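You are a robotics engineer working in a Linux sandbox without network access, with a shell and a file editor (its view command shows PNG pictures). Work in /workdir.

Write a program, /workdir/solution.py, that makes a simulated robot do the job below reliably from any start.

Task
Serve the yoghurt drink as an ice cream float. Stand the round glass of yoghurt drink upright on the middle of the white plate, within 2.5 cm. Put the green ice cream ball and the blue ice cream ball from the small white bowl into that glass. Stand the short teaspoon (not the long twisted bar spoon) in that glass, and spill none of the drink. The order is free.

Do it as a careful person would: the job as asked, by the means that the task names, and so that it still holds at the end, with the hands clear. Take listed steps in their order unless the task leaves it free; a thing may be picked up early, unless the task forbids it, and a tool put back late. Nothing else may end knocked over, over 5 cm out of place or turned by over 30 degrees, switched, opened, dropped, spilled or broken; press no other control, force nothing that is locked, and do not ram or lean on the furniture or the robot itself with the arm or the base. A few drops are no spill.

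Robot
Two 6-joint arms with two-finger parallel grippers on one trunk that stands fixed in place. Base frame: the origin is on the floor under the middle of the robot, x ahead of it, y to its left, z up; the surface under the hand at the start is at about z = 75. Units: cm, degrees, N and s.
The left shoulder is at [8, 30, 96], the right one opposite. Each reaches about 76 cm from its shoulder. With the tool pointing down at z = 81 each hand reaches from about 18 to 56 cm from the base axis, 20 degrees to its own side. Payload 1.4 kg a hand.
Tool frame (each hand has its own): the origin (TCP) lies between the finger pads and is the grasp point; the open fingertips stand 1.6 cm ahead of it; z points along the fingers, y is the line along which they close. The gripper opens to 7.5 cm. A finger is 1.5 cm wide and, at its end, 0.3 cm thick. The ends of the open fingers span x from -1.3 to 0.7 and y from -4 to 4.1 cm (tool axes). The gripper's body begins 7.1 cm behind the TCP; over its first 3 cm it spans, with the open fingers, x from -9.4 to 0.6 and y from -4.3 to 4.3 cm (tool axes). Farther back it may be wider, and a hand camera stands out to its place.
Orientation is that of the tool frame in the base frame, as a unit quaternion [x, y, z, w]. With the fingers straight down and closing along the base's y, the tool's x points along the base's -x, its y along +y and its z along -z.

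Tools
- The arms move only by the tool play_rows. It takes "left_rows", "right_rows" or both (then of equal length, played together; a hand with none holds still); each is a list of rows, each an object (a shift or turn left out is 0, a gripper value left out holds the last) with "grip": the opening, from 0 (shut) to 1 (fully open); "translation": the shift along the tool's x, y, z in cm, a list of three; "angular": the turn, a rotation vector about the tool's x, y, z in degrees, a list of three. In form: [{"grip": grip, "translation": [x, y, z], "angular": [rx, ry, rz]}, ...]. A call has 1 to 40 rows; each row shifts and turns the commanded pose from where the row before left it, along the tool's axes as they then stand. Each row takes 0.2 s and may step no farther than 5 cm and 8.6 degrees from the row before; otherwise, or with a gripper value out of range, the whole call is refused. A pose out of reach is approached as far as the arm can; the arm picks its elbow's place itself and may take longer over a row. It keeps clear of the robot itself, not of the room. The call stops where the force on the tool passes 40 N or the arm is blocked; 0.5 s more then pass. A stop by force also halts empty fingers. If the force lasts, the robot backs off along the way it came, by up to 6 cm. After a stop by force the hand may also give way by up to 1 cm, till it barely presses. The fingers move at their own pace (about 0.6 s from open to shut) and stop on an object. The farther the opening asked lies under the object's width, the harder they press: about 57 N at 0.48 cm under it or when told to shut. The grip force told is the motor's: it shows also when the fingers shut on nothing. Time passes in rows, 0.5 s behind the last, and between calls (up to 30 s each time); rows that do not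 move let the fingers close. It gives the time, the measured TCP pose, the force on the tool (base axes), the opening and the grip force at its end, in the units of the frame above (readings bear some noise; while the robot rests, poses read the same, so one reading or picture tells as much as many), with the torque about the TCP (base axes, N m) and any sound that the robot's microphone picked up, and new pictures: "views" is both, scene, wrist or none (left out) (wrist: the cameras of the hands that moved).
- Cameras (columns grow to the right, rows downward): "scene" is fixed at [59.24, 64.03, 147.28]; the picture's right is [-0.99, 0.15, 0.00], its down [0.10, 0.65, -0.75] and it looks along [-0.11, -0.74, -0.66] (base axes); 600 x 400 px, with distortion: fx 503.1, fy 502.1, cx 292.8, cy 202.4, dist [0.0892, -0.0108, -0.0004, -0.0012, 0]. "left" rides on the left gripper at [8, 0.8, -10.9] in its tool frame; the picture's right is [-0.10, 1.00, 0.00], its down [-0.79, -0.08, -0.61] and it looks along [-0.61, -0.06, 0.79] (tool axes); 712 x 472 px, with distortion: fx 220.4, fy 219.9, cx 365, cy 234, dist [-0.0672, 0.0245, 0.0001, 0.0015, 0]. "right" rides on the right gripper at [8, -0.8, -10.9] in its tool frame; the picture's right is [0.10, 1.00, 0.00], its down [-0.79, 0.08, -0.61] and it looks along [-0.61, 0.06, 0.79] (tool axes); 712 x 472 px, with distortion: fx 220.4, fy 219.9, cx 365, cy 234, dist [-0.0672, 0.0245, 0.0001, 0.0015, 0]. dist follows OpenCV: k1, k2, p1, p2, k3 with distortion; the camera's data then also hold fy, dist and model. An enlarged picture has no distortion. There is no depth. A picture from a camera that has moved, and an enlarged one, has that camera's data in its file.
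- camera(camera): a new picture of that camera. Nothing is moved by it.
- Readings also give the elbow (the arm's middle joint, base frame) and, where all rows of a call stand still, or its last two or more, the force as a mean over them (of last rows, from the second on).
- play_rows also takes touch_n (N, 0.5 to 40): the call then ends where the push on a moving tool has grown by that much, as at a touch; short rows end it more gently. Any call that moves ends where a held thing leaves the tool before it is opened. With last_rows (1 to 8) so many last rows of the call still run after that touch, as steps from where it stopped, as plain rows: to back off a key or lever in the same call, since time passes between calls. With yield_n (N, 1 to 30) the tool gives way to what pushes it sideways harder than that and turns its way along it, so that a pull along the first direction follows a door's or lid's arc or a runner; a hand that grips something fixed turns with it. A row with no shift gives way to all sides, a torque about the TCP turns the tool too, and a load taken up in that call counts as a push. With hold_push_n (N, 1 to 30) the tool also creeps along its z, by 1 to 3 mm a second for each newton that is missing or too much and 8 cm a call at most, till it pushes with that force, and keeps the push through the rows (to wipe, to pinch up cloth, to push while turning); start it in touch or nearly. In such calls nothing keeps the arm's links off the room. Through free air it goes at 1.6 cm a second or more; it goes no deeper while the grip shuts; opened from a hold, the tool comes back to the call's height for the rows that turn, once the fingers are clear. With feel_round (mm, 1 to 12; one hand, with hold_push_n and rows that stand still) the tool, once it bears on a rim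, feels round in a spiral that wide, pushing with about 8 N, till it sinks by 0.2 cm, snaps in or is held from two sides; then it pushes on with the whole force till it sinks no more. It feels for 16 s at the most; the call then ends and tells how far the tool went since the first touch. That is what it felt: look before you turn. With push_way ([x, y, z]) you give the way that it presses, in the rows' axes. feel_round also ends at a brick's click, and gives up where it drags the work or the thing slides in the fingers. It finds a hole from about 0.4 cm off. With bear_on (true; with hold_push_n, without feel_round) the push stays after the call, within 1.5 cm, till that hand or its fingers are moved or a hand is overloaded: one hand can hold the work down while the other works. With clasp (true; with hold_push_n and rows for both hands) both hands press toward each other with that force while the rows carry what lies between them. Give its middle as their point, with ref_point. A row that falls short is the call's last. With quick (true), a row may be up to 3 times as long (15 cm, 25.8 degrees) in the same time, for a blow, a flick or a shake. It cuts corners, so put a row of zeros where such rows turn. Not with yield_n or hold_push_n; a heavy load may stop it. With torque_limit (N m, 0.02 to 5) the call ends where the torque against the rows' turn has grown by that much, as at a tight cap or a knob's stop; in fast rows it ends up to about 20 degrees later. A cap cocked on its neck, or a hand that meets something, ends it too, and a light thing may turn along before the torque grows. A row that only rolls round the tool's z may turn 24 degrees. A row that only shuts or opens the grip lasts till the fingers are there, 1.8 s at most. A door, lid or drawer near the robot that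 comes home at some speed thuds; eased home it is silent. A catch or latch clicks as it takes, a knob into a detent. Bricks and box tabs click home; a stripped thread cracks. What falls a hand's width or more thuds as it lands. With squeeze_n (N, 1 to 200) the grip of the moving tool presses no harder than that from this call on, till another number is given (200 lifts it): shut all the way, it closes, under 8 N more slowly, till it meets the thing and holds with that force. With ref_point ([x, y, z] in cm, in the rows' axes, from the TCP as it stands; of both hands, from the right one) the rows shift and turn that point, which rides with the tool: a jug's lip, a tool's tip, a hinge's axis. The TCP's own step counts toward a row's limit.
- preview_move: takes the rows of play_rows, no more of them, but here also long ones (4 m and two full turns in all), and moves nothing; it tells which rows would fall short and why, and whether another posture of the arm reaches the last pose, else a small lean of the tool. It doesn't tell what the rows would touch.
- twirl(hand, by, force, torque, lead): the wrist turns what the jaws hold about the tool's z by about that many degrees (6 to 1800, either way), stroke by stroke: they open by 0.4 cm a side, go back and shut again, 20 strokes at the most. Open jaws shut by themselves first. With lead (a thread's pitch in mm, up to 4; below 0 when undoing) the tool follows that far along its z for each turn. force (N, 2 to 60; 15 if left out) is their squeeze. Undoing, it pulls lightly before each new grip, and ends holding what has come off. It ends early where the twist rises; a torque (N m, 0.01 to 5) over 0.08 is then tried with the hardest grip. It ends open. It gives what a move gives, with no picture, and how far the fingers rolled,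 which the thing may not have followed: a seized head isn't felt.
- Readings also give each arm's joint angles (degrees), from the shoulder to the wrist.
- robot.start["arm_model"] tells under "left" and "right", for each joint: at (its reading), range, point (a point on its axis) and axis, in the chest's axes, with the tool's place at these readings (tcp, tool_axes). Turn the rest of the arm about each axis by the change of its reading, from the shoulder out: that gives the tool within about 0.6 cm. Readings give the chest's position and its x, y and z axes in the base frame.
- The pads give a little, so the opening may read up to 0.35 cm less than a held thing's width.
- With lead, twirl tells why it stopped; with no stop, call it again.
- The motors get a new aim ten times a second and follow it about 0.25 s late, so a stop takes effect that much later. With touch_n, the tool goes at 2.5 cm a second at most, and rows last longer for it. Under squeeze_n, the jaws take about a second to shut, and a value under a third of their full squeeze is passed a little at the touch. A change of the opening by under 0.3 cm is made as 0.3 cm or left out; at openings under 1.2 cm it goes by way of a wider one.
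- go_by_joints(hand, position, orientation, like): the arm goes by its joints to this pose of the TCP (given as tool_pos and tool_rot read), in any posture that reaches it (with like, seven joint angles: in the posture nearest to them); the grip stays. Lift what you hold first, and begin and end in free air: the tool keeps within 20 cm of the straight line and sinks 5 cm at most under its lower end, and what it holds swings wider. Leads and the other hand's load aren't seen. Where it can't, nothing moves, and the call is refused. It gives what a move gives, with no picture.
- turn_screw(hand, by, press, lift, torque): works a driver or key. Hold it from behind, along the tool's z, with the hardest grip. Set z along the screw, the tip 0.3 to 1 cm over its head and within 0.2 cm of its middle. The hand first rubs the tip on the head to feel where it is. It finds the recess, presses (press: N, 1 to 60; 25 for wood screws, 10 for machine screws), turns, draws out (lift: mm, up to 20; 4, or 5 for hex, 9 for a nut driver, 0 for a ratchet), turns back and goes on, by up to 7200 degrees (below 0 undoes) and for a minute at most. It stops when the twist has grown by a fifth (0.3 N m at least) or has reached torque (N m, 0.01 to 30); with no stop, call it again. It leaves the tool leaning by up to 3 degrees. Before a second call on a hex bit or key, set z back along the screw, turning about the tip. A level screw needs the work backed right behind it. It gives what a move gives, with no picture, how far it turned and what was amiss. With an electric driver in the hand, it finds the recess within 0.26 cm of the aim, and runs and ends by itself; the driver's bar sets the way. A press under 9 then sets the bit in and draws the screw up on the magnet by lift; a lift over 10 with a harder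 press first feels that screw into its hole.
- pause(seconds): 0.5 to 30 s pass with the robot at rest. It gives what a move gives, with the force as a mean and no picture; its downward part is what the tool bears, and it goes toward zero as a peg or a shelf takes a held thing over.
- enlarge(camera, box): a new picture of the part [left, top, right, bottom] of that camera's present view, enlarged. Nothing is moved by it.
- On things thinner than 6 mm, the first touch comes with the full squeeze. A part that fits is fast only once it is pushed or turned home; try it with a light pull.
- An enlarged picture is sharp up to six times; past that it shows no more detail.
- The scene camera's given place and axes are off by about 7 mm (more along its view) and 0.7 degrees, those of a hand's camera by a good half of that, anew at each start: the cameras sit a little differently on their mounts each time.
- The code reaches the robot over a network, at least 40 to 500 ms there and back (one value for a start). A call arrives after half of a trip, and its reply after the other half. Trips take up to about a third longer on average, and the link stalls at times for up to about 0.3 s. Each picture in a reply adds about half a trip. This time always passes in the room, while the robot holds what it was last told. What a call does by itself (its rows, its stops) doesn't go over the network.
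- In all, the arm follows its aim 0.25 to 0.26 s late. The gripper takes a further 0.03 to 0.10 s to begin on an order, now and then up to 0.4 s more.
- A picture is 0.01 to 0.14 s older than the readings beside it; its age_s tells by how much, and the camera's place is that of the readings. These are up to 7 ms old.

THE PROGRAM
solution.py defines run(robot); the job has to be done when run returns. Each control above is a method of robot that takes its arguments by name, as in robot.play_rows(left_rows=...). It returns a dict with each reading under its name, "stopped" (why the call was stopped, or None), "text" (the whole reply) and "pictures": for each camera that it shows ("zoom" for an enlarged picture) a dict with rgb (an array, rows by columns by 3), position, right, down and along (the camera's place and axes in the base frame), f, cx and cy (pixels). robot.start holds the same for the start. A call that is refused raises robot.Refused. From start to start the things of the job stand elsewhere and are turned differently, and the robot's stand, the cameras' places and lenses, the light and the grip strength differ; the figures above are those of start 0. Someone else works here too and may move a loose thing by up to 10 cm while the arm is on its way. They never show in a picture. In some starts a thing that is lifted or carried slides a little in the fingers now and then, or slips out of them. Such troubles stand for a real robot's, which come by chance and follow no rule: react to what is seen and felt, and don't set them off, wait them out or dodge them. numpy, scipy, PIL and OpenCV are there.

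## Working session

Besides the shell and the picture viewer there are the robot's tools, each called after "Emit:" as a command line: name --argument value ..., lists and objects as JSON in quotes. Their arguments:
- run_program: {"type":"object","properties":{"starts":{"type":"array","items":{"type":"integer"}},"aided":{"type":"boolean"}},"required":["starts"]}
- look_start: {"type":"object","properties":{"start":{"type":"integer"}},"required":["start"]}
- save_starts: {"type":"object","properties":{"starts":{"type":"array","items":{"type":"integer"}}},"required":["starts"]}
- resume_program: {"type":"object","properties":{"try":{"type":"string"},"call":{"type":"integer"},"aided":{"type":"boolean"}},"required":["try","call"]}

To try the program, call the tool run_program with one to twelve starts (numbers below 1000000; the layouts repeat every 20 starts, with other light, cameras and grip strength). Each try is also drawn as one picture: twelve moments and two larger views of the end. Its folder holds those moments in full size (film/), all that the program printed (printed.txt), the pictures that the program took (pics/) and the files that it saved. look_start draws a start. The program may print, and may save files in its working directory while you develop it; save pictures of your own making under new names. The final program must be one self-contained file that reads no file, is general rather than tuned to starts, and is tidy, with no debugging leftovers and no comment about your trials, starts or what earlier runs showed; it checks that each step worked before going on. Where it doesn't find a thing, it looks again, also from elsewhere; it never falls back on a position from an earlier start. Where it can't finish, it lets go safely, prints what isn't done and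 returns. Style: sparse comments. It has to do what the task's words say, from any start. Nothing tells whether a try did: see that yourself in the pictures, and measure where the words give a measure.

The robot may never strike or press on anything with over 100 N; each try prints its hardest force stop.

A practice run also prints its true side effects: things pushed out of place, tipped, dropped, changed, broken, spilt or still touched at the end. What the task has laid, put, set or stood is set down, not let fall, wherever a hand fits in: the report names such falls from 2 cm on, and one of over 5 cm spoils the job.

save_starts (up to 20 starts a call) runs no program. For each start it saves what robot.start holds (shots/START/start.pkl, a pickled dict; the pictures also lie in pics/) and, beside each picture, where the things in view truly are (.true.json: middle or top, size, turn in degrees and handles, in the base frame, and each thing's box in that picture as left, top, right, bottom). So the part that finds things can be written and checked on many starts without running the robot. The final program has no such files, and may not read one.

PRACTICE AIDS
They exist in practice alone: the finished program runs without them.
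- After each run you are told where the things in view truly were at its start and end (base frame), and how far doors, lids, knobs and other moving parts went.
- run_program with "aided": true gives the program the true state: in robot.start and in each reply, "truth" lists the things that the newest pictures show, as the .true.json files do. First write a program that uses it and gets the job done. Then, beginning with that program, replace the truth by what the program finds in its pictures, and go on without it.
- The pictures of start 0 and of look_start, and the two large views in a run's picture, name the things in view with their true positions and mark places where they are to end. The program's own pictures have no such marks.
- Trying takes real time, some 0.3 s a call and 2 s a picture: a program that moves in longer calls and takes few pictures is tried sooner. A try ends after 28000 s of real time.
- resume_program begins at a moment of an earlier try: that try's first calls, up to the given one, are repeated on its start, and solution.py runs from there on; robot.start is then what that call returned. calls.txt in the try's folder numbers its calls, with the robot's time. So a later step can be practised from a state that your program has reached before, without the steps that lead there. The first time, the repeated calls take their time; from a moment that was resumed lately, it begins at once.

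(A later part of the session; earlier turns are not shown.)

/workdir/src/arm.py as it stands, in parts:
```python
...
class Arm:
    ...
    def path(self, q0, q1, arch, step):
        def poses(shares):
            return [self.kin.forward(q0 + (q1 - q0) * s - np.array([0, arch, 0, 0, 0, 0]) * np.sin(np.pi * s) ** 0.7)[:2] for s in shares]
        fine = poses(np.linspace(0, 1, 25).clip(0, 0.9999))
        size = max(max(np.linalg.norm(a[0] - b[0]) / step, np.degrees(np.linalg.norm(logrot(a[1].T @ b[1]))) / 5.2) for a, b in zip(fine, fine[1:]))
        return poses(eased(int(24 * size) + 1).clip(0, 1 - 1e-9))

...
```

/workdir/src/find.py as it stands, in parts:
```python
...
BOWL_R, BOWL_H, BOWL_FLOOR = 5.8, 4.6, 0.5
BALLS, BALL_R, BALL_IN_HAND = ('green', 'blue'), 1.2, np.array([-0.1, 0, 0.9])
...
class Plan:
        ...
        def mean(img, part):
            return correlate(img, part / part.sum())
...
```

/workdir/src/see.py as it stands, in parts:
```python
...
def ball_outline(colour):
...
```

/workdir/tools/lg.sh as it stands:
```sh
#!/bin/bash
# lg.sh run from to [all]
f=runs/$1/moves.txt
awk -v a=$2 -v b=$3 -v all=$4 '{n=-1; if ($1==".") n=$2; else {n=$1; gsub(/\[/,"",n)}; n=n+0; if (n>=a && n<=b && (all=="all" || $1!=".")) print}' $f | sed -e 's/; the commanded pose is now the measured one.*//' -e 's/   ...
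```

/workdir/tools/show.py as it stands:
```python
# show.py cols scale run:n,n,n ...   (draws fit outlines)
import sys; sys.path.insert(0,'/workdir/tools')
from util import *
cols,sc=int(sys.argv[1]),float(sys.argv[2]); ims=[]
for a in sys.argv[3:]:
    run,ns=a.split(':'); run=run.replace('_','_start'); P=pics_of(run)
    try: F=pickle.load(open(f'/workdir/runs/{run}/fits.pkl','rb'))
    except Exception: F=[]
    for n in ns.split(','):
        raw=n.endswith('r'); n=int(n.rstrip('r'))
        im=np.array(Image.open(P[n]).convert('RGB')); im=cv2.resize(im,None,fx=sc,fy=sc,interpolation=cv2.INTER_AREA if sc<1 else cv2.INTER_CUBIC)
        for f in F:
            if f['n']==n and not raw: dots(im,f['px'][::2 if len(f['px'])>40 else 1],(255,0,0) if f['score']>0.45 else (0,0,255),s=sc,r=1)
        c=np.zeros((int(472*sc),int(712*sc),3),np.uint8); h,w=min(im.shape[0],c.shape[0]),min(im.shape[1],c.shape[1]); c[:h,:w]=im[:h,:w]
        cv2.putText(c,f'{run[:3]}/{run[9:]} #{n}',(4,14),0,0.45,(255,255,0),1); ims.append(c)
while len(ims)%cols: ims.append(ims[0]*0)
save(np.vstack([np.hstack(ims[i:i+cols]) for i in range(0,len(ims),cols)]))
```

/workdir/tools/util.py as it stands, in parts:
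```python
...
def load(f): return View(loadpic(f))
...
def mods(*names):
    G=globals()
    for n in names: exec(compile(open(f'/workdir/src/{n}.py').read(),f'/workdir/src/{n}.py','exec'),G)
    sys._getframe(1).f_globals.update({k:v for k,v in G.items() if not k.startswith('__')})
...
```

```bash
cd /workdir; W=170 tools/lg.sh 027_start29 48 135 all
```

```text
 . 48 l n=7 p=[42.13 16.01 91.85] lag=[0. 0.09 0.2 ] [-0. -0.3 -0. ] F=[-7.5, 4.6, -1.4] w=7.51 0.1 
[49 65s] fit glass [46.88 14.23 75.48] tilt [ 0.8 -1.7] score 0.65 d=[ 0.48 -0.17 -0.12] tcp [42.14 16.01 91.85]
[49 65s] afloat [0.0, 0.0] ['glass']
[49 65s] fit plate [46.69 14.01 74.81] tilt [-0.7 0.6] score 0.77 d=[ 0.19 -0.19 -0.19] tcp [42.14 16.01 91.85]
[49 65s] off the middle [0.19 0.23 0.67]
 . 50 l n=6 p=[ 31.95 20.02 102.18] lag=[ 0.19 0.06 -0.44] [ 0.3 0.9 -0.1] F=[-1.2, 0.4, -4.2] w=7.51 0.1 
 . 51 l n=14 p=[ 23.74 50.86 102.73] lag=[-0.04 -0.32 0.11] [ 0.3 0.3 -0.2] F=[0.2, -1.3, -1.8] w=7.51 0.0 
 . 52 r n=15 p=[ 30.61 -17.71 102.47] lag=[-0.09 -0.12 -0.15] [ 0.5 0.4 -0.1] F=[-1.3, -1.1, -1.5] w=7.51 0.0 
 . 53 r n=10 p=[53.52 -5.84 89.44] lag=[-0.12 0.22 0.44] [ 0.3 -0.3 -0. ] F=[8.3, 4.5, 0.9] w=7.51 0.1 
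[54 78s] fit bowl [58.82 -3.8 75.27] tilt [-1.2 -3.2] score 0.64 d=[ 0.12 -0.3 0.27] tcp [53.58 -5.96 89.35]
[54 78s] fit green [59.91 -5.82 76.98] tilt [0. 0.] score 0.7 0.66 d=[ 0.51 -0.12 0.28] tcp [53.58 -5.96 89.35]
[54 78s] fit blue [58.03 -1.85 76.96] tilt [0. 0.] score 0.76 0.83 d=[ 0.03 -0.45 0.26] tcp [53.58 -5.96 89.35]
[54 78s] ball grasp left -0.71 z [ 0.47 -0.53 -0.71] x [-0.47 0.53 -0.71] tilt 0.0
 . 55 r n=10 p=[ 30.96 -17.59 102.52] lag=[ 0.26 -0. -0.1 ] [ 0.1 -0. 0.1] F=[4.3, 2.8, 3.7] w=7.51 0.0 
 . 56 r n=15 p=[ 23.8 -51.14 102.67] lag=[0.03 0.04 0.05] [-0.1 -0.2 0.2] F=[-0.3, 1.1, -1.2] w=7.51 0.2 
 . 57 l n=16 p=[ 29.86 15.64 102.69] lag=[ 0.19 -0.07 0.07] [-0.2 0.1 0.2] F=[1.0, 0.9, 0.1] w=7.51 0.0 
 . 58 l n=15 p=[59.35 -5.3 87.93] lag=[-0.09 -0.01 0.39] [0. 0.3 0.4] F=[-5.5, 2.1, -1.1] w=3.59 0.1 
[59 99s] fit bowl [59.75 -3.71 74.94] tilt [-0.9 0.4] score 0.59 d=[ 1.05 -0.21 -0.06] tcp [59.36 -5.3 87.94]
[59 99s] fit green [60.2 -5.73 76.65] tilt [0. 0.] score 0.54 0.8 d=[ 0.8 -0.03 -0.05] tcp [59.36 -5.3 87.94]
[59 99s] fit blue [59.13 -1.37 76.63] tilt [0. 0.] score 0.74 0.68 d=[ 1.13 0.03 -0.07] tcp [59.36 -5.3 87.94]
 . 60 l n=7 p=[59.97 -5.6 81.05] lag=[ 0.15 -0.42 1.02] [-0.4 -0.5 0.3] F=[-4.8, 2.8, 1.5] w=3.59 0.0 
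[61 102s] fit bowl [59.26 -3.44 75.08] tilt [-0.8 1. ] score 0.57 d=[0.56 0.06 0.08] tcp [59.98 -5.62 81.06]
[61 102s] fit green [59.59 -5.18 76.81] tilt [0. 0.] score 0.43 0.56 d=[0.19 0.52 0.11] tcp [59.98 -5.62 81.06]
[61 102s] fit blue [60.7 -3.21 76.79] tilt [0. 0.] score 0.12 0.08 d=[ 2.7 -1.81 0.09] tcp [59.98 -5.62 81.06]
 . 62 l n=7 p=[59. -4.57 77.23] lag=[ 0.02 -0.34 0.28] [-0. 0.2 0.1] F=[2.8, -2.2, -0.1] w=3.59 0.1 
 . 63 l n=2 p=[58.98 -4.55 77.26] lag=[-0.12 -0.24 -0.43] [0.1 0.2 0.1] F=[-0.5, 0.1, -2.3] w=3.59 0.1 
[63 106s] at ball [-0.14 0.1 -0.11]
 . 64 l n=2 p=[58.96 -4.55 77.35] lag=[-0.14 -0.24 -0.34] [0.2 0.3 0. ] F=[3.6, -2.5, -0.4] w=2.59 0.0 
 . 65 l n=1 p=[58.96 -4.55 77.34] lag=[-0.14 -0.24 -0.38] [0.2 0.3 0. ] F=[1.4, -0.9, -0.7] w=2.59 0.1 
[65 108s] at ball [-0.16 0.1 -0.03]
 . 66 l n=6 p=[58.93 -4.6 77.33] lag=[-0.17 -0.29 -0.39] [0.2 0.3 0. ] F=[-0.1, -0.2, -0.2] w=2.08 0.0 stopped in row 4 (left hand): the held thing left the tool
 . 69 l n=3 p=[58.93 -4.6 77.34] lag=[0. 0. 0.] [0. 0. 0.] F=[0.8, 0.0, 0.3] w=2.59 0.1 
[69 113s] trouble the green ball was missed
 . 70 l n=11 p=[58.74 -4.43 86.47] lag=[-0.19 0.17 -1.53] [ 0.7 1.2 -0. ] F=[-5.0, 3.5, -3.4] w=2.59 0.1 
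 . 71 l n=15 p=[ 30.09 15.71 102.6 ] lag=[ 0.34 -0.14 -0.02] [-0.2 -0.2 0.1] F=[1.6, 0.1, 0.8] w=2.59 0.2 
 . 72 l n=16 p=[ 23.88 51.03 102.68] lag=[ 0.1 -0.15 0.06] [ 0.2 0. -0.4] F=[0.0, -2.8, -1.0] w=2.59 0.0 
 . 73 r n=15 p=[ 30.61 -17.76 102.57] lag=[-0.13 -0.1 -0.05] [-0. 0. 0.4] F=[-3.0, -2.4, -3.1] w=7.51 0.0 
 . 74 r n=11 p=[53.69 -5.82 89.33] lag=[-0.54 0.12 0.33] [-0. -0. 0.3] F=[-10.1, -4.3, -1.0] w=7.51 0.0 
[75 129s] fit bowl [58.86 -3.81 75.26] tilt [-1.2 -3.5] score 0.63 d=[ 0.16 -0.31 0.26] tcp [53.65 -5.83 89.32]
[75 129s] fit green [59.82 -5.88 76.97] tilt [0. 0.] score 0.69 0.71 d=[ 0.32 -0.28 0.47] tcp [53.65 -5.83 89.32]
[75 129s] fit blue [58.11 -1.84 76.98] tilt [0. 0.] score 0.8 0.84 d=[ 0.11 -0.44 0.28] tcp [53.65 -5.83 89.32]
[75 129s] ball grasp right -0.58 z [ 0.18 0.62 -0.77] x [-0.22 -0.73 -0.64] tilt -0.0
 . 76 r n=10 p=[57.79 -2.3 88.13] lag=[-0.13 0.17 0.53] [-0.3 -0.5 -0.3] F=[-9.8, -2.7, -0.2] w=3.59 0.0 
[77 141s] fit bowl [59.16 -3.88 75.37] tilt [-0.7 -1.3] score 0.51 d=[ 0.46 -0.38 0.37] tcp [57.84 -2.35 88.1 ]
[77 141s] fit bowl [59.17 -3.88 75.37] tilt [-0.8 -1.3] score 0.51 d=[ 0.47 -0.38 0.37] tcp [57.84 -2.35 88.1 ]
[77 141s] fit green [60.08 -5.83 77.07] tilt [0. 0.] score 0.72 0.79 d=[ 0.58 -0.23 0.57] tcp [57.84 -2.35 88.1 ]
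[77 141s] fit blue [58.39 -1.85 77.1 ] tilt [0. 0.] score 0.74 0.75 d=[ 0.39 -0.45 0.4 ] tcp [57.84 -2.35 88.1 ]
 . 78 r n=7 p=[58.38 -2.35 81.34] lag=[0.07 0.28 0.94] [-0.1 -0.9 -0.1] F=[-1.0, 0.6, 1.5] w=3.59 0.0 
 . 79 r n=1 p=[58.02 -2.57 80.42] lag=[-0.09 0.17 0.42] [-0.4 -0.4 -0.1] F=[0.7, 1.5, 1.0] w=3.59 0.1 
 . 80 r n=1 p=[58.07 -2.55 80.61] lag=[-0.2 0.09 0.1 ] [-0.4 -0.4 -0.1] F=[-6.1, -2.6, -0.1] w=3.59 0.0 
[81 147s] fit bowl [59.08 -3.98 75.27] tilt [-2. -0.7] score 0.61 d=[ 0.38 -0.48 0.27] tcp [58.1 -2.59 80.57]
[81 147s] fit green [60.4 -4.71 76.97] tilt [0. 0.] score 0.08 0.5 d=[0.9 0.89 0.47] tcp [58.1 -2.59 80.57]
[81 147s] fit blue [58.3 -2.35 77.01] tilt [0. 0.] score 0.52 0.69 d=[ 0.3 -0.95 0.31] tcp [58.1 -2.59 80.57]
 . 82 r n=5 p=[58.41 -2.8 79.02] lag=[0.11 0.24 0.86] [-0.2 -0.8 -0. ] F=[-2.2, 0.0, 1.6] w=3.59 0.0 
[82 149s] at ball [0.31 0.15 1.36]
 . 83 r n=2 p=[58.37 -2.85 78.61] lag=[0.07 0.19 0.45] [-0. -0.9 -0. ] F=[1.1, 0.8, 1.0] w=2.7 0.1 
 . 84 r n=4 p=[58.46 -2.83 78.18] lag=[0.16 0.21 0.96] [-0. -1. -0.] F=[-2.3, -1.2, 2.4] w=2.7 0.1 
[84 152s] at ball [0.36 0.12 0.52]
 . 85 r n=6 p=[58.46 -2.87 77.93] lag=[0.16 0.17 0.71] [ 0.1 -0.9 -0.2] F=[-1.4, -0.1, 0.9] w=2.0 0.1 
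 . 87 r n=3 p=[58.38 -2.92 77.75] lag=[0.08 0.12 0.53] [ 0. -0.8 -0.1] F=[1.6, 0.5, 1.0] w=2.7 0.2 
[87 156s] trouble the blue ball was missed
 . 88 r n=11 p=[58. -3.13 86.33] lag=[-0.3 -0.09 -1.14] [-0.7 0.9 -0.1] F=[-10.4, -3.0, -2.9] w=2.7 0.1 
 . 89 r n=11 p=[54.11 -6.49 88.45] lag=[ 0.08 -0.04 -0.73] [-0.2 0.3 0.5] F=[4.6, 1.3, -0.2] w=7.48 0.1 
[90 162s] fit bowl [58.64 -2.95 75.35] tilt [-0.6 -3.1] score 0.64 d=[-0.16 0.05 0.35] tcp [54.11 -6.47 88.45]
[90 162s] fit green [59.49 -5.51 77.05] tilt [0. 0.] score 0.53 0.74 d=[-0.01 -0.11 0.55] tcp [54.11 -6.47 88.45]
[90 162s] fit blue [59. -0.36 77.06] tilt [0. 0.] score 0.84 0.88 d=[-0.2 0.04 0.36] tcp [54.11 -6.47 88.45]
[90 162s] ball grasp right -1.27 z [ 0.2 0.16 -0.97] x [-0.01 0.99 0.17] tilt 0.2
 . 91 r n=23 p=[59.24 -5.4 88.33] lag=[-0.06 0.16 0.4 ] [-0.4 -0.9 0.7] F=[-8.4, -3.2, -1.4] w=3.48 0.0 
[92 179s] fit bowl [58.85 -3.39 74.89] tilt [-2.4 -2.3] score 0.62 d=[ 0.05 -0.39 -0.11] tcp [59.2 -5.3 88.34]
[92 179s] fit green [59.72 -5.54 76.58] tilt [0. 0.] score 0.68 0.66 d=[ 0.22 -0.14 0.08] tcp [59.2 -5.3 88.34]
[92 179s] fit blue [59. -0.7 76.6] tilt [0. 0.] score 0.72 0.81 d=[-0.2 -0.3 -0.1] tcp [59.2 -5.3 88.34]
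 . 93 r n=7 p=[59.7 -5.51 81.08] lag=[0.15 0.2 0.82] [-0.3 -1.1 0.5] F=[6.7, 2.4, 0.8] w=3.48 0.1 
 . 94 r n=1 p=[59.35 -5.65 80.12] lag=[0.01 0.11 0.28] [-0.5 -0.6 0.5] F=[3.6, 2.2, 2.2] w=3.48 0.0 
 . 95 r n=1 p=[59.28 -5.65 80.21] lag=[-0.2 0.01 -0.16] [-0.6 -0.4 0.5] F=[-2.3, -0.8, -0.5] w=3.48 0.1 
 . 96 r n=1 p=[59.79 -5.48 81.3 ] lag=[0.1 0.09 0.48] [-0.3 -1.1 0.5] F=[-12.8, -3.3, 0.7] w=3.48 0.1 
[97 184s] fit bowl [58.58 -3.1 74.7 ] tilt [ 0. -0.1] score 0.48 d=[-0.22 -0.1 -0.3 ] tcp [59.82 -5.36 81.28]
[97 184s] fit bowl [58.58 -3.1 74.7 ] tilt [0.1 0. ] score 0.48 d=[-0.22 -0.1 -0.3 ] tcp [59.82 -5.36 81.28]
[97 184s] fit green [59.51 -5.35 76.41] tilt [0. 0.] score 0.48 0.55 d=[ 0.01 0.05 -0.09] tcp [59.82 -5.36 81.28]
[97 184s] fit blue [58.83 -0.54 76.41] tilt [0. 0.] score 0.5 0.77 d=[-0.37 -0.14 -0.29] tcp [59.82 -5.36 81.28]
 . 98 r n=7 p=[59.9 -5.21 79.14] lag=[0.69 0.28 1.73] [ 0.4 -2.3 0.5] F=[1.3, 0.4, 3.3] w=3.48 0.1 
[98 188s] at ball [0.59 0.19 1.85]
[98 188s] trouble the fingers did not get round the green ball
 . 99 r n=9 p=[58.94 -5.52 85.14] lag=[-0.27 -0.03 -1.13] [-0.4 0.6 0.5] F=[0.1, 0.3, -1.7] w=3.48 0.1 
 . 100 r n=23 p=[53.41 -5.87 88.29] lag=[-0.17 -0.21 -0.71] [-0.3 0.8 -0.4] F=[7.4, 4.0, -0.1] w=7.48 0.1 
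[101 196s] fit bowl [58.68 -2.95 75.36] tilt [-0.1 -3. ] score 0.64 d=[-0.12 0.15 0.36] tcp [53.38 -5.89 88.3 ]
[101 196s] fit green [58.87 -5.68 77.07] tilt [0. 0.] score 0.27 0.79 d=[0.37 0.02 0.57] tcp [53.38 -5.89 88.3 ]
[101 196s] fit blue [56.84 -4.32 77.02] tilt [0. 0.] score 0.54 0.72 d=[0.04 0.08 0.32] tcp [53.38 -5.89 88.3 ]
[101 196s] ball grasp right 0.04 z [ 0.32 0.28 -0.91] x [-0.68 -0.6 -0.42] tilt -0.0
 . 102 r n=3 p=[56.36 -4.5 88.2 ] lag=[-0.12 0.14 0.41] [-0.2 -0.5 -0.1] F=[2.2, 2.4, -0.5] w=5.59 0.0 
[103 199s] fit bowl [59.03 -3.33 74.84] tilt [-1.1 -0.7] score 0.64 d=[ 0.23 -0.23 -0.16] tcp [56.36 -4.51 88.2 ]
[103 199s] fit green [58.57 -6.16 76.51] tilt [0. 0.] score 0.53 0.83 d=[ 0.07 -0.46 0.01] tcp [56.36 -4.51 88.2 ]
[103 199s] fit blue [56.97 -4.63 76.53] tilt [0. 0.] score 0.6 0.75 d=[ 0.17 -0.23 -0.17] tcp [56.36 -4.51 88.2 ]
 . 104 r n=7 p=[56.76 -4.82 80.9 ] lag=[0.04 0.24 0.8 ] [-0.1 -0.9 -0.1] F=[-2.2, -0.3, 1.7] w=3.48 0.1 
 . 105 r n=1 p=[56.63 -4.99 80.33] lag=[0.07 0.18 0.63] [-0.1 -0.6 -0.1] F=[0.7, 0.3, 2.9] w=3.48 0.0 
[106 203s] fit bowl [58.98 -3.48 74.92] tilt [-0.7 -1.4] score 0.64 d=[ 0.18 -0.38 -0.08] tcp [56.64 -5. 80.31]
[106 203s] fit green [59.63 -5.58 76.62] tilt [0. 0.] score 0.03 0.38 d=[1.13 0.12 0.12] tcp [56.64 -5. 80.31]
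[106 203s] fit blue [57.81 -3.78 76.62] tilt [0. 0.] score 0.05 0.33 d=[ 1.01 0.62 -0.08] tcp [56.64 -5. 80.31]
 . 107 r n=5 p=[56.73 -4.98 78.28] lag=[0.27 0.29 0.94] [ 0. -0.9 -0.2] F=[0.8, 1.3, 1.2] w=3.48 0.1 
[107 206s] at ball [0.2 0.11 0.9 ]
 . 108 r n=2 p=[56.68 -4.96 77.94] lag=[0.22 0.31 0.6 ] [ 0.1 -1.1 0.1] F=[-0.9, -0.4, 1.7] w=2.78 0.0 
 . 109 r n=2 p=[56.74 -4.94 77.81] lag=[0.28 0.33 1.03] [ 0.3 -1.2 0.1] F=[1.8, 0.8, 1.6] w=2.78 0.0 
[109 208s] at ball [0.21 0.15 0.43]
 . 110 r n=6 p=[56.73 -4.99 77.68] lag=[0.27 0.28 0.9 ] [ 0.1 -1.1 0.1] F=[-2.8, -1.4, 1.6] w=2.19 0.2 
 . 112 r n=3 p=[56.74 -4.99 77.67] lag=[0.28 0.28 0.89] [ 0.1 -1.1 0.1] F=[-3.0, -0.9, 1.9] w=2.81 0.1 
[112 211s] trouble the blue ball was missed
 . 113 r n=11 p=[56.09 -5.39 85.55] lag=[-0.37 -0.12 -1.56] [-0.8 1. 0. ] F=[-5.2, -3.6, -3.4] w=2.81 0.0 
 . 114 r n=4 p=[54.05 -6.08 88.17] lag=[ 0.1 -0.08 -0.83] [-0.1 0.2 0.3] F=[-4.1, -2.7, -1.8] w=7.51 0.0 
[115 216s] fit bowl [58.46 -2.59 75.2 ] tilt [ 1.8 -1.9] score 0.57 d=[-0.14 0.51 0.2 ] tcp [53.99 -6.07 88.14]
[115 216s] fit green [56.61 -1.98 76.86] tilt [0. 0.] score 0.44 0.78 d=[-0.59 0.32 0.36] tcp [53.99 -6.07 88.14]
[115 216s] fit blue [56.27 -3.99 76.86] tilt [0. 0.] score 0.52 0.65 d=[-0.13 0.51 0.16] tcp [53.99 -6.07 88.14]
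[115 216s] ball grasp right -0.71 z [ 0.36 0.35 -0.87] x [-0.62 -0.6 -0.5 ] tilt 0.0
 . 116 r n=4 p=[56.26 -2.61 88.01] lag=[ 0.04 -0.26 0.42] [-0.3 -0.3 -0.6] F=[-0.1, -0.6, 0.1] w=5.7 0.2 
[117 221s] fit bowl [58.85 -3. 75.04] tilt [-0.4 -1.4] score 0.63 d=[0.25 0.1 0.04] tcp [56.3 -2.58 88.02]
[117 221s] fit green [57.23 -2.04 76.73] tilt [0. 0.] score 0.3 0.82 d=[0.03 0.26 0.23] tcp [56.3 -2.58 88.02]
[117 221s] fit blue [56.71 -4.31 76.73] tilt [0. 0.] score 0.58 0.68 d=[0.31 0.19 0.03] tcp [56.3 -2.58 88.02]
 . 118 r n=7 p=[56.76 -2.39 81.02] lag=[0.22 0.1 0.82] [-0.1 -0.6 -0.2] F=[-0.8, 0.7, 2.5] w=3.59 0.1 
 . 119 r n=1 p=[56.38 -2.68 80.03] lag=[0.02 0.17 0.23] [-0.4 -0.2 0. ] F=[1.2, 1.6, 1.0] w=3.59 0.1 
 . 120 r n=1 p=[56.46 -2.84 80.29] lag=[-0.1 0.08 -0.11] [-0.5 -0. -0.1] F=[-4.4, -1.7, -0.9] w=3.59 0.1 
[121 226s] fit bowl [58.91 -3.5 75.02] tilt [-0.9 -1.4] score 0.6 d=[ 0.31 -0.4 0.02] tcp [56.49 -2.88 80.27]
[121 226s] fit green [57.67 -2.14 76.72] tilt [0. 0.] score 0.12 0.7 d=[0.47 0.16 0.22] tcp [56.49 -2.88 80.27]
[121 226s] fit blue [58.17 -3.85 76.72] tilt [0. 0.] score 0.05 0.24 d=[1.77 0.65 0.02] tcp [56.49 -2.88 80.27]
 . 122 r n=5 p=[56.92 -3.06 79. ] lag=[0.16 0.26 0.88] [-0.2 -0.6 -0.1] F=[0.1, 1.2, 0.9] w=3.59 0.1 
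[122 228s] at ball [0.27 0.18 1.59]
[122 228s] trouble the fingers did not get round the green ball
 . 123 r n=9 p=[56.53 -3.44 85.67] lag=[-0.23 -0.12 -1.45] [-1.1 1. -0.1] F=[-0.3, 1.3, -3.8] w=3.59 0.0 
 . 124 r n=4 p=[53.77 -5.98 88.46] lag=[-0.11 0.03 -0.54] [-0.4 0.2 0.5] F=[-8.6, -5.3, -2.5] w=7.51 0.0 
[125 232s] fit bowl [58.53 -2.63 75.21] tilt [ 1.7 -1.9] score 0.57 d=[-0.07 0.47 0.21] tcp [53.83 -6.09 88.47]
[125 232s] fit green [57.05 -1.7 76.92] tilt [0. 0.] score 0.34 0.8 d=[-0.15 0.6 0.42] tcp [53.83 -6.09 88.47]
[125 232s] fit blue [56.34 -4.05 76.88] tilt [0. 0.] score 0.53 0.66 d=[-0.06 0.45 0.18] tcp [53.83 -6.09 88.47]
[125 232s] ball grasp right -0.73 z [ 0.41 0.09 -0.91] x [-0.89 -0.19 -0.42] tilt 0.0
 . 126 r n=3 p=[56. -4.21 87.62] lag=[ 0.13 -0.06 -0.03] [ 0.1 -0.3 0.3] F=[-1.1, -0.5, 0.4] w=4.81 0.0 
[127 237s] fit bowl [58.75 -3.28 74.68] tilt [-1. -1.7] score 0.64 d=[ 0.15 -0.18 -0.32] tcp [55.96 -4.18 87.57]
[127 237s] fit green [57.14 -2.47 76.37] tilt [0. 0.] score 0.48 0.84 d=[-0.06 -0.17 -0.13] tcp [55.96 -4.18 87.57]
[127 237s] fit blue [56.55 -4.58 76.37] tilt [0. 0.] score 0.59 0.7 d=[ 0.15 -0.08 -0.33] tcp [55.96 -4.18 87.57]
 . 128 r n=7 p=[56.15 -4.33 81.17] lag=[0.21 0.28 0.81] [ 0.3 -0.9 0.1] F=[5.1, 3.9, 1.0] w=3.59 0.1 
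[129 240s] fit bowl [58.64 -3.46 74.91] tilt [-0.5 -2.4] score 0.68 d=[ 0.04 -0.36 -0.09] tcp [56.09 -4.32 81.14]
[129 240s] fit green [57.83 -2.45 76.62] tilt [0. 0.] score 0.16 0.72 d=[ 0.63 -0.15 0.12] tcp [56.09 -4.32 81.14]
[129 240s] fit blue [57.74 -4.7 76.6 ] tilt [0. 0.] score 0.08 0.33 d=[ 1.34 -0.2 -0.1 ] tcp [56.09 -4.32 81.14]
 . 130 r n=7 p=[56.15 -4.69 78.24] lag=[0.42 0.46 1.11] [ 0.5 -1.3 0. ] F=[1.0, 0.5, 2.7] w=3.59 0.0 
[130 243s] at ball [0.21 0.18 0.9 ]
 . 131 r n=2 p=[56.08 -4.73 77.94] lag=[0.35 0.42 0.81] [ 0.5 -1.2 0. ] F=[-0.6, 0.8, 1.3] w=2.7 0.0 
 . 132 r n=2 p=[56.22 -4.69 77.69] lag=[0.49 0.46 1.16] [ 0.6 -1.6 0.1] F=[-1.6, -0.1, 2.2] w=2.7 0.2 
[132 245s] at ball [0.28 0.18 0.35]
 . 133 r n=6 p=[56.28 -4.61 77.51] lag=[0.55 0.54 0.98] [ 0.8 -1.5 0.1] F=[-0.8, -0.5, -0.8] w=2.13 0.9 stopped in row 5 (right hand): the held thing left the tool
 . 135 r n=11 p=[56.08 -4.8 86.73] lag=[-0.19 -0.19 -1.27] [-0.8 1.2 -0. ] F=[-1.1, -0.7, -1.4] w=2.13 1.9 
```

```bash
cd /workdir; ls runs | tr '\n' ' '; cat > /tmp/t20.py <<'EOF'
import sys; sys.path.insert(0,'/workdir/tools')
from util import *
mods('base','find','fit','see','arm','room')
rows=[]
for f in sorted(glob.glob('/workdir/runs/0*/fits.pkl')):
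    run=f.split('/')[-2]
    if not 15<=int(run[:3])<=27: continue
    F=pickle.load(open(f,'rb'))
    for i,b in enumerate(F):
        if b['name'] in BALLS and b['truth'].get(b['name']) and b['truth'].get('bowl'):
            bw=[x for x in F[:i] if x['n']==b['n'] and x['name']=='bowl']
            if not bw: continue
            bw=max(bw,key=lambda x:x['score'])
            tb=np.array(b['truth'][b['name']]['centre']); tw=np.array(b['truth']['bowl']['centre'])
            if np.hypot(*(tb-tw)[:2])>5: continue
            e=((b['foot']-bw['foot'])-(tb-tw))[:2]
            # visible share
            c=bw['foot']+np.r_[(tb-tw)[:2],1.7]
            o=ball_outline('green')(b['p']-c)[:,:3]+c
            s=(bw['foot'][2]+BOWL_H-o[:,2])/(b['p'][2]-o[:,2])
            x=o+(b['p']-o)*s[:,None]
            vis=(np.hypot(*(x-bw['foot'])[:,:2].T)<BOWL_R-0.3).mean()
            rows.append((run,b['n'],b['name'],b['score'],vis,np.linalg.norm(e),b['tcp'][2]-c[2]))
A=np.array([r[3:] for r in rows])
print(len(A))
for lo,hi in ((0,.3),(.3,.6),(.6,.8),(.8,.99),(.99,1.01)):
    for s0,s1 in ((0.4,.5),(.5,.6),(.6,1)):
        for h0,h1 in ((0,7),(7,30)):
            m=(A[:,1]>=lo)&(A[:,1]<hi)&(A[:,0]>=s0)&(A[:,0]<s1)&(A[:,3]>h0)&(A[:,3]<=h1)
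            if m.any(): print('vis',lo,hi,'score',s0,'h',h0,'n',m.sum(),np.percentile(A[m,2],[50,90,100]))
EOF
python3 /tmp/t20.py
```

```text
002_start2 003_start2 004_start3 005_start2 006_start18 007_start18 010_start17 010_start3 010_start4 011_start0 011_start1 011_start11 011_start15 011_start16 011_start19 011_start2 011_start3 011_start4 011_start6 011_start7 011_start9 012_start11 013_start10 013_start11 013_start13 013_start14 013_start19 013_start2 013_start3 013_start5 013_start6 013_start7 013_start8 013_start9 014_start5 015_start11 015_start12 015_start13 015_start14 015_start2 015_start9 016_start14 017_start14 018_start14 019_start14 020_start14 021_start14 022_start14 023_start14 024_start14 025_start14 025_start2 025_start9 026_start12 026_start14 026_start2 027_start20 027_start21 027_start22 027_start29 027_start32 027_start34 028_start29 029_start29 030_start29 031_start22 031_start29 031_start34 032_start22 032_start34 168
vis 0.6 0.8 score 0.4 h 0 n 1 [0.17 0.17 0.17]
vis 0.6 0.8 score 0.5 h 0 n 1 [0.19 0.19 0.19]
vis 0.6 0.8 score 0.5 h 7 n 5 [0.09 0.15 0.17]
vis 0.8 0.99 score 0.4 h 0 n 1 [0.58 0.58 0.58]
vis 0.99 1.01 score 0.4 h 0 n 3 [0.27 0.32 0.34]
vis 0.99 1.01 score 0.4 h 7 n 7 [0.21 0.4  0.49]
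vis 0.99 1.01 score 0.5 h 0 n 12 [0.22 0.43 0.48]
vis 0.99 1.01 score 0.5 h 7 n 10 [0.25 0.32 0.41]
vis 0.99 1.01 score 0.6 h 0 n 24 [0.14 0.22 0.51]
vis 0.99 1.01 score 0.6 h 7 n 87 [0.16 0.27 0.51]
```

```bash
cd /workdir; python3 tools/show.py 2 1.0 027_29:61,81,106,129
```

```text
(no output)
```

View /tmp/a.png

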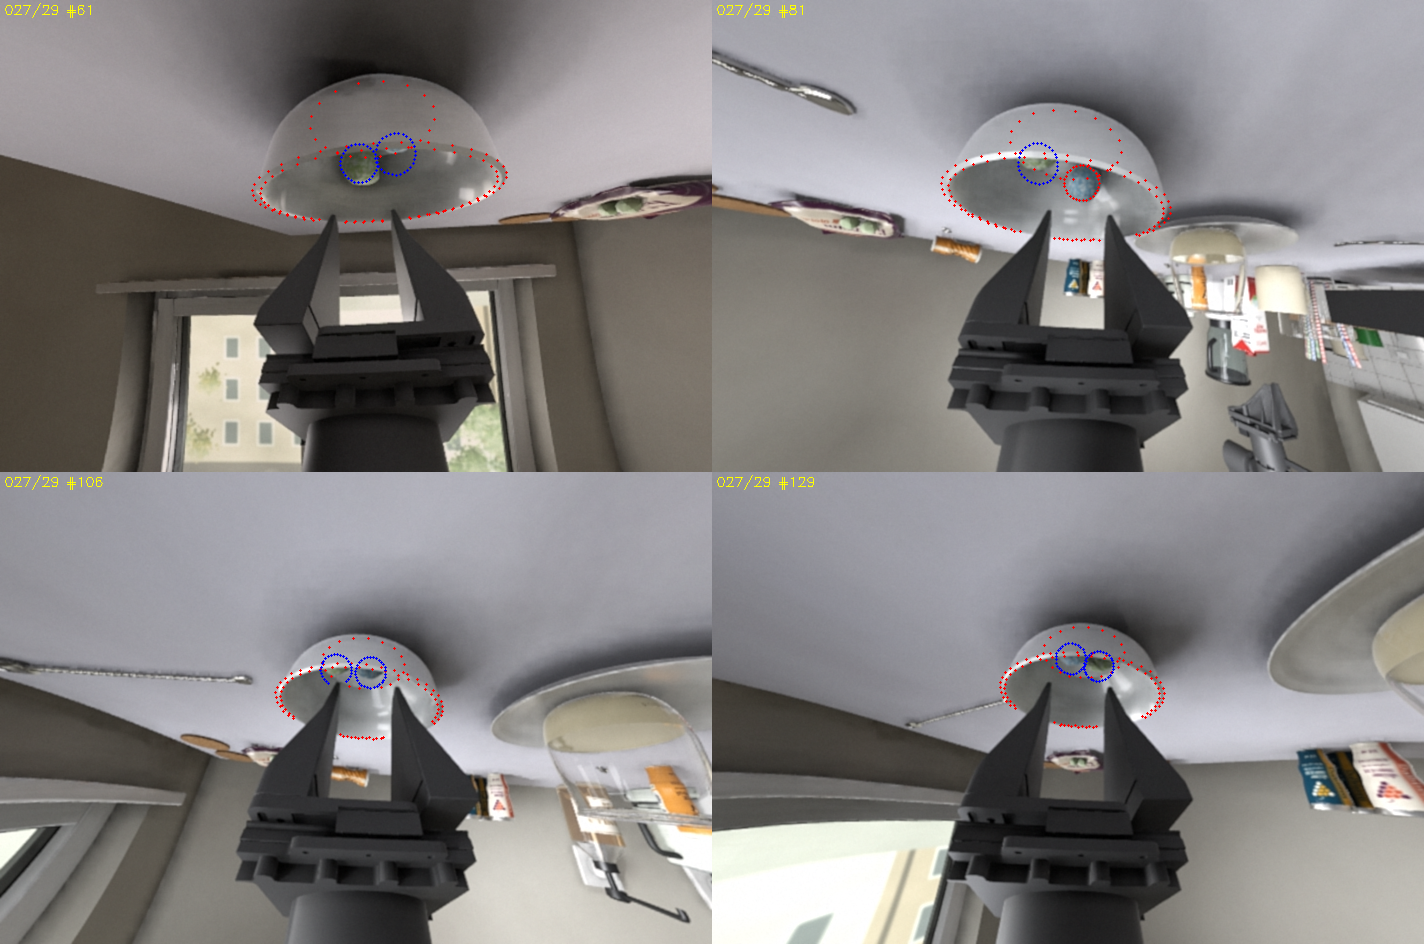

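```bash
cd /workdir; cat src/e6.py | head -60; for r in 023_start14 024_start14 028_start29 029_start29; do echo == $r; cat runs/$r/printed.txt | cut -c1-260 | head -24; done
```

```text
def run(robot):
    global SPOON_SQUEEZE, SPOON_GRIP
    robot = Spy(robot)
    job = Job(robot)
    job.survey()
    job.room.at['glass'] = job.room.at['plate'] + PLATE_FLOOR * UP
    SPOON_SQUEEZE, SPOON_GRIP = 7, 3.9
    for cycle in range(4):
        try:
            grasp, spoon, place = job.hover_over_spoon(job.find_spoon())
            if place is not None:
                held = job.pick_spoon(grasp, spoon)
                job.lay_spoon(held, place)
                grasp, spoon, place = job.hover_over_spoon(job.find_spoon())
            job.last_seen['spoon'] = spoon[0]
            held = job.pick_spoon(grasp, spoon)
            arm, out = held.arm, []
            def note(tag, look=True):
                if look:
                    robot.camera(camera=arm.side)
                    t = TRUTH['teaspoon']
                    tag += f" t{t['tilt']}" + (f" dz{t['centre'][2] - arm.p[2]:.1f}" if arm.p[2] > 80 else '')
                out.append(f'{tag} {arm.width}/{arm.force}')
            try:
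                note('shut')
                for squeeze, under in ((7, None), (7, 0.09), (200, 0.09), (12, 0.09))[:None if cycle % 2 else 3]:
                    w = arm.width + arm.force / 1200
                    arm.held = None
                    arm.grip(w + 0.5, wait=1, squeeze_n=squeeze)
                    try:
                        arm.grip(w - under if under else 0, wait=3)
                    except Halted:
                        out.append('HALT')
                    note(f's{squeeze}' + ('p' if under else ''))
                arm.held = 'spoon'
                job.lift_spoon(held, 12)
                note('up')
                R = arm.aim_R
                arm.shift(3 * UP, R @ rotvec([0, -0.3, 0]))
                arm.shift(-3 * UP, R)
                arm.read(robot.pause(seconds=15))
                note('later')
                job.put_back(arm)
            finally:
                print(grasp.arm.side, grasp.slant, ' | '.join(out))
        except Trouble as trouble:
            print('   trouble', trouble)
        for arm in job.arms:
            arm.held = None
            arm.rise()
== 023_start14
Traceback (most recent call last):
  File "solution.py", line 8, in run
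    show('start', robot.camera(camera='left'))
    ~~~~^^^^^^^^^^^^^^^^^^^^^^^^^^^^^^^^^^^^^^
  File "solution.py", line 6, in show
    print(tag, r['left_tool_pos'], r['left_gripper_width'], r['left_finger_force'], r['stopped'], t and (t[0]['centre'], t[0]['yaw'], t[0]['tilt'], t[0]['foot_top_z']))
               ~^^^^^^^^^^^^^^^^^
KeyError: 'left_tool_pos'
== 024_start14
start None None None None ([23.8, 16.0, 76.5], -145.0, 89, [74.1, 78.8])
0 [27.47, 17.83, 77.0] 0.22 32.0 None ([23.9, 15.8, 76.7], -145.0, 90, [74.4, 79.0])
1 [27.38, 17.85, 78.47] 0.22 31.2 None ([23.8, 15.8, 78.1], -145.0, 90, [75.8, 80.4])
2 [27.29, 17.85, 79.91] 0.22 32.6 None ([23.7, 15.8, 79.5], -145.0, 90, [77.3, 81.8])
3 [27.3, 17.82, 81.55] 0.22 31.4 None ([23.7, 15.7, 81.2], -145.0, 90, [78.9, 83.5])
4 [27.31, 17.89, 83.21] 0.22 31.7 None ([23.7, 15.8, 82.8], -145.0, 90, [80.6, 85.1])
5 [27.29, 17.89, 84.69] 0.22 31.4 None ([23.7, 15.8, 84.3], -145.0, 90, [82.1, 86.6])
6 [27.28, 17.91, 86.31] 0.22 31.5 None ([23.7, 15.8, 85.9], -145.0, 90, [83.7, 88.2])
7 [27.37, 17.93, 87.97] 0.22 31.8 None ([23.7, 15.7, 87.6], -145.0, 90, [85.3, 89.9])
8 [27.35, 17.95, 89.59] 0.22 32.2 None ([23.7, 15.8, 89.2], -145.0, 90, [86.9, 91.5])
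wait [27.37, 17.94, 89.61] 0.22 31.9 None ([23.7, 15.8, 89.2], -145.0, 90, [87.0, 91.5])
end None None None None ([23.7, 15.8, 89.2], -145.0, 90, [87.0, 91.5])
== 028_start29
idle 0.7 0.7999999999999998
speed 1 0.59/0.1/5.70 0.57/0.1/1.30 0.57/0.1/0.70 0.57/0.0/0.80 0.57/0.0/0.80
speed 200 0.46/0.1/1.10 0.46/0.1/0.80 0.46/0.0/0.80 0.46/0.1/0.70 0.46/0.2/0.80
1 2.55 2.57>[2.4]2.27,2.27 1.3s | 2.35>[2.3]2.35,2.35 1.2s | 2.57>[2.25]2.27,2.27 1.3s | 2.57>[2.2]2.16,2.16 1.3s | 2.57>[2.12]2.16,2.16 1.0s | 2.57>[2.0]1.86,1.86 1.0s
1 2.75 2.57>[2.4]2.24,2.24 1.5s | 2.62>[2.3]2.32,2.32 1.2s | 2.62>[2.25]2.24,2.24 0.8s | 2.62>[2.2]2.24,2.24 1.2s | 2.62>[2.12]1.92,1.92 1.0s | 2.62>[2.0]1.92,1.92 1.0s
1 3.0 2.94>[2.4]2.24,2.24 0.8s | 2.94>[2.3]2.24,2.24 0.7s | 2.94>[2.25]2.24,2.24 1.0s | 2.94>[2.2]2.02,2.02 0.9s | 3.02>[2.12]2.02,2.02 1.2s | 2.94>[2.0]1.92,1.92 1.1s
200 2.55 2.54>[2.4]2.54,2.54 0.7s | 2.54>[2.3]2.24,2.24 0.8s | 2.54>[2.25]2.24,2.24 1.3s | 2.54>[2.2]2.24,2.24 1.3s | 2.54>[2.12]2.13,2.13 0.8s | 2.54>[2.0]2.02,2.02 1.0s
200 2.75 2.73>[2.4]2.43,2.43 1.2s | 2.73>[2.3]2.32,2.32 1.0s | 2.73>[2.25]2.24,2.24 0.9s | 2.73>[2.2]2.24,2.24 0.9s | 2.73>[2.12]2.13,2.13 1.0s | 2.73>[2.0]2.02,2.02 0.8s
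200 3.0 3.02>[2.4]2.43,2.43 1.0s | 3.02>[2.3]2.32,2.32 0.8s | 3.02>[2.25]2.24,2.24 0.8s | 3.02>[2.2]2.24,2.24 0.8s | 3.02>[2.12]2.13,2.13 0.9s | 3.02>[2.0]2.02,2.02 1.0s
== 029_start29
2.2 2.21/0.0 2.02/2.8 2.02/2.5 2.32/0.0 2.16/0.0 2.16/0.0 2.16/0.0 2.16/0.1 2.16/0.0 2.16/0.0 2.16/0.1 2.16/0.0 2.16/0.1 2.16/0.1 2.16/0.0 2.16/0.1 2.16/0.1 2.16/0.1 2.16/0.0 2.16/0.1 2.16/0.2 2.16/0.1 2.16/0.1 2.16/0.1 [59.5, -5.5, 76.5]
2.1 2.05/0.0 2.05/0.0 2.05/0.1 EMPTY [59.5, -5.5, 76.5]
```

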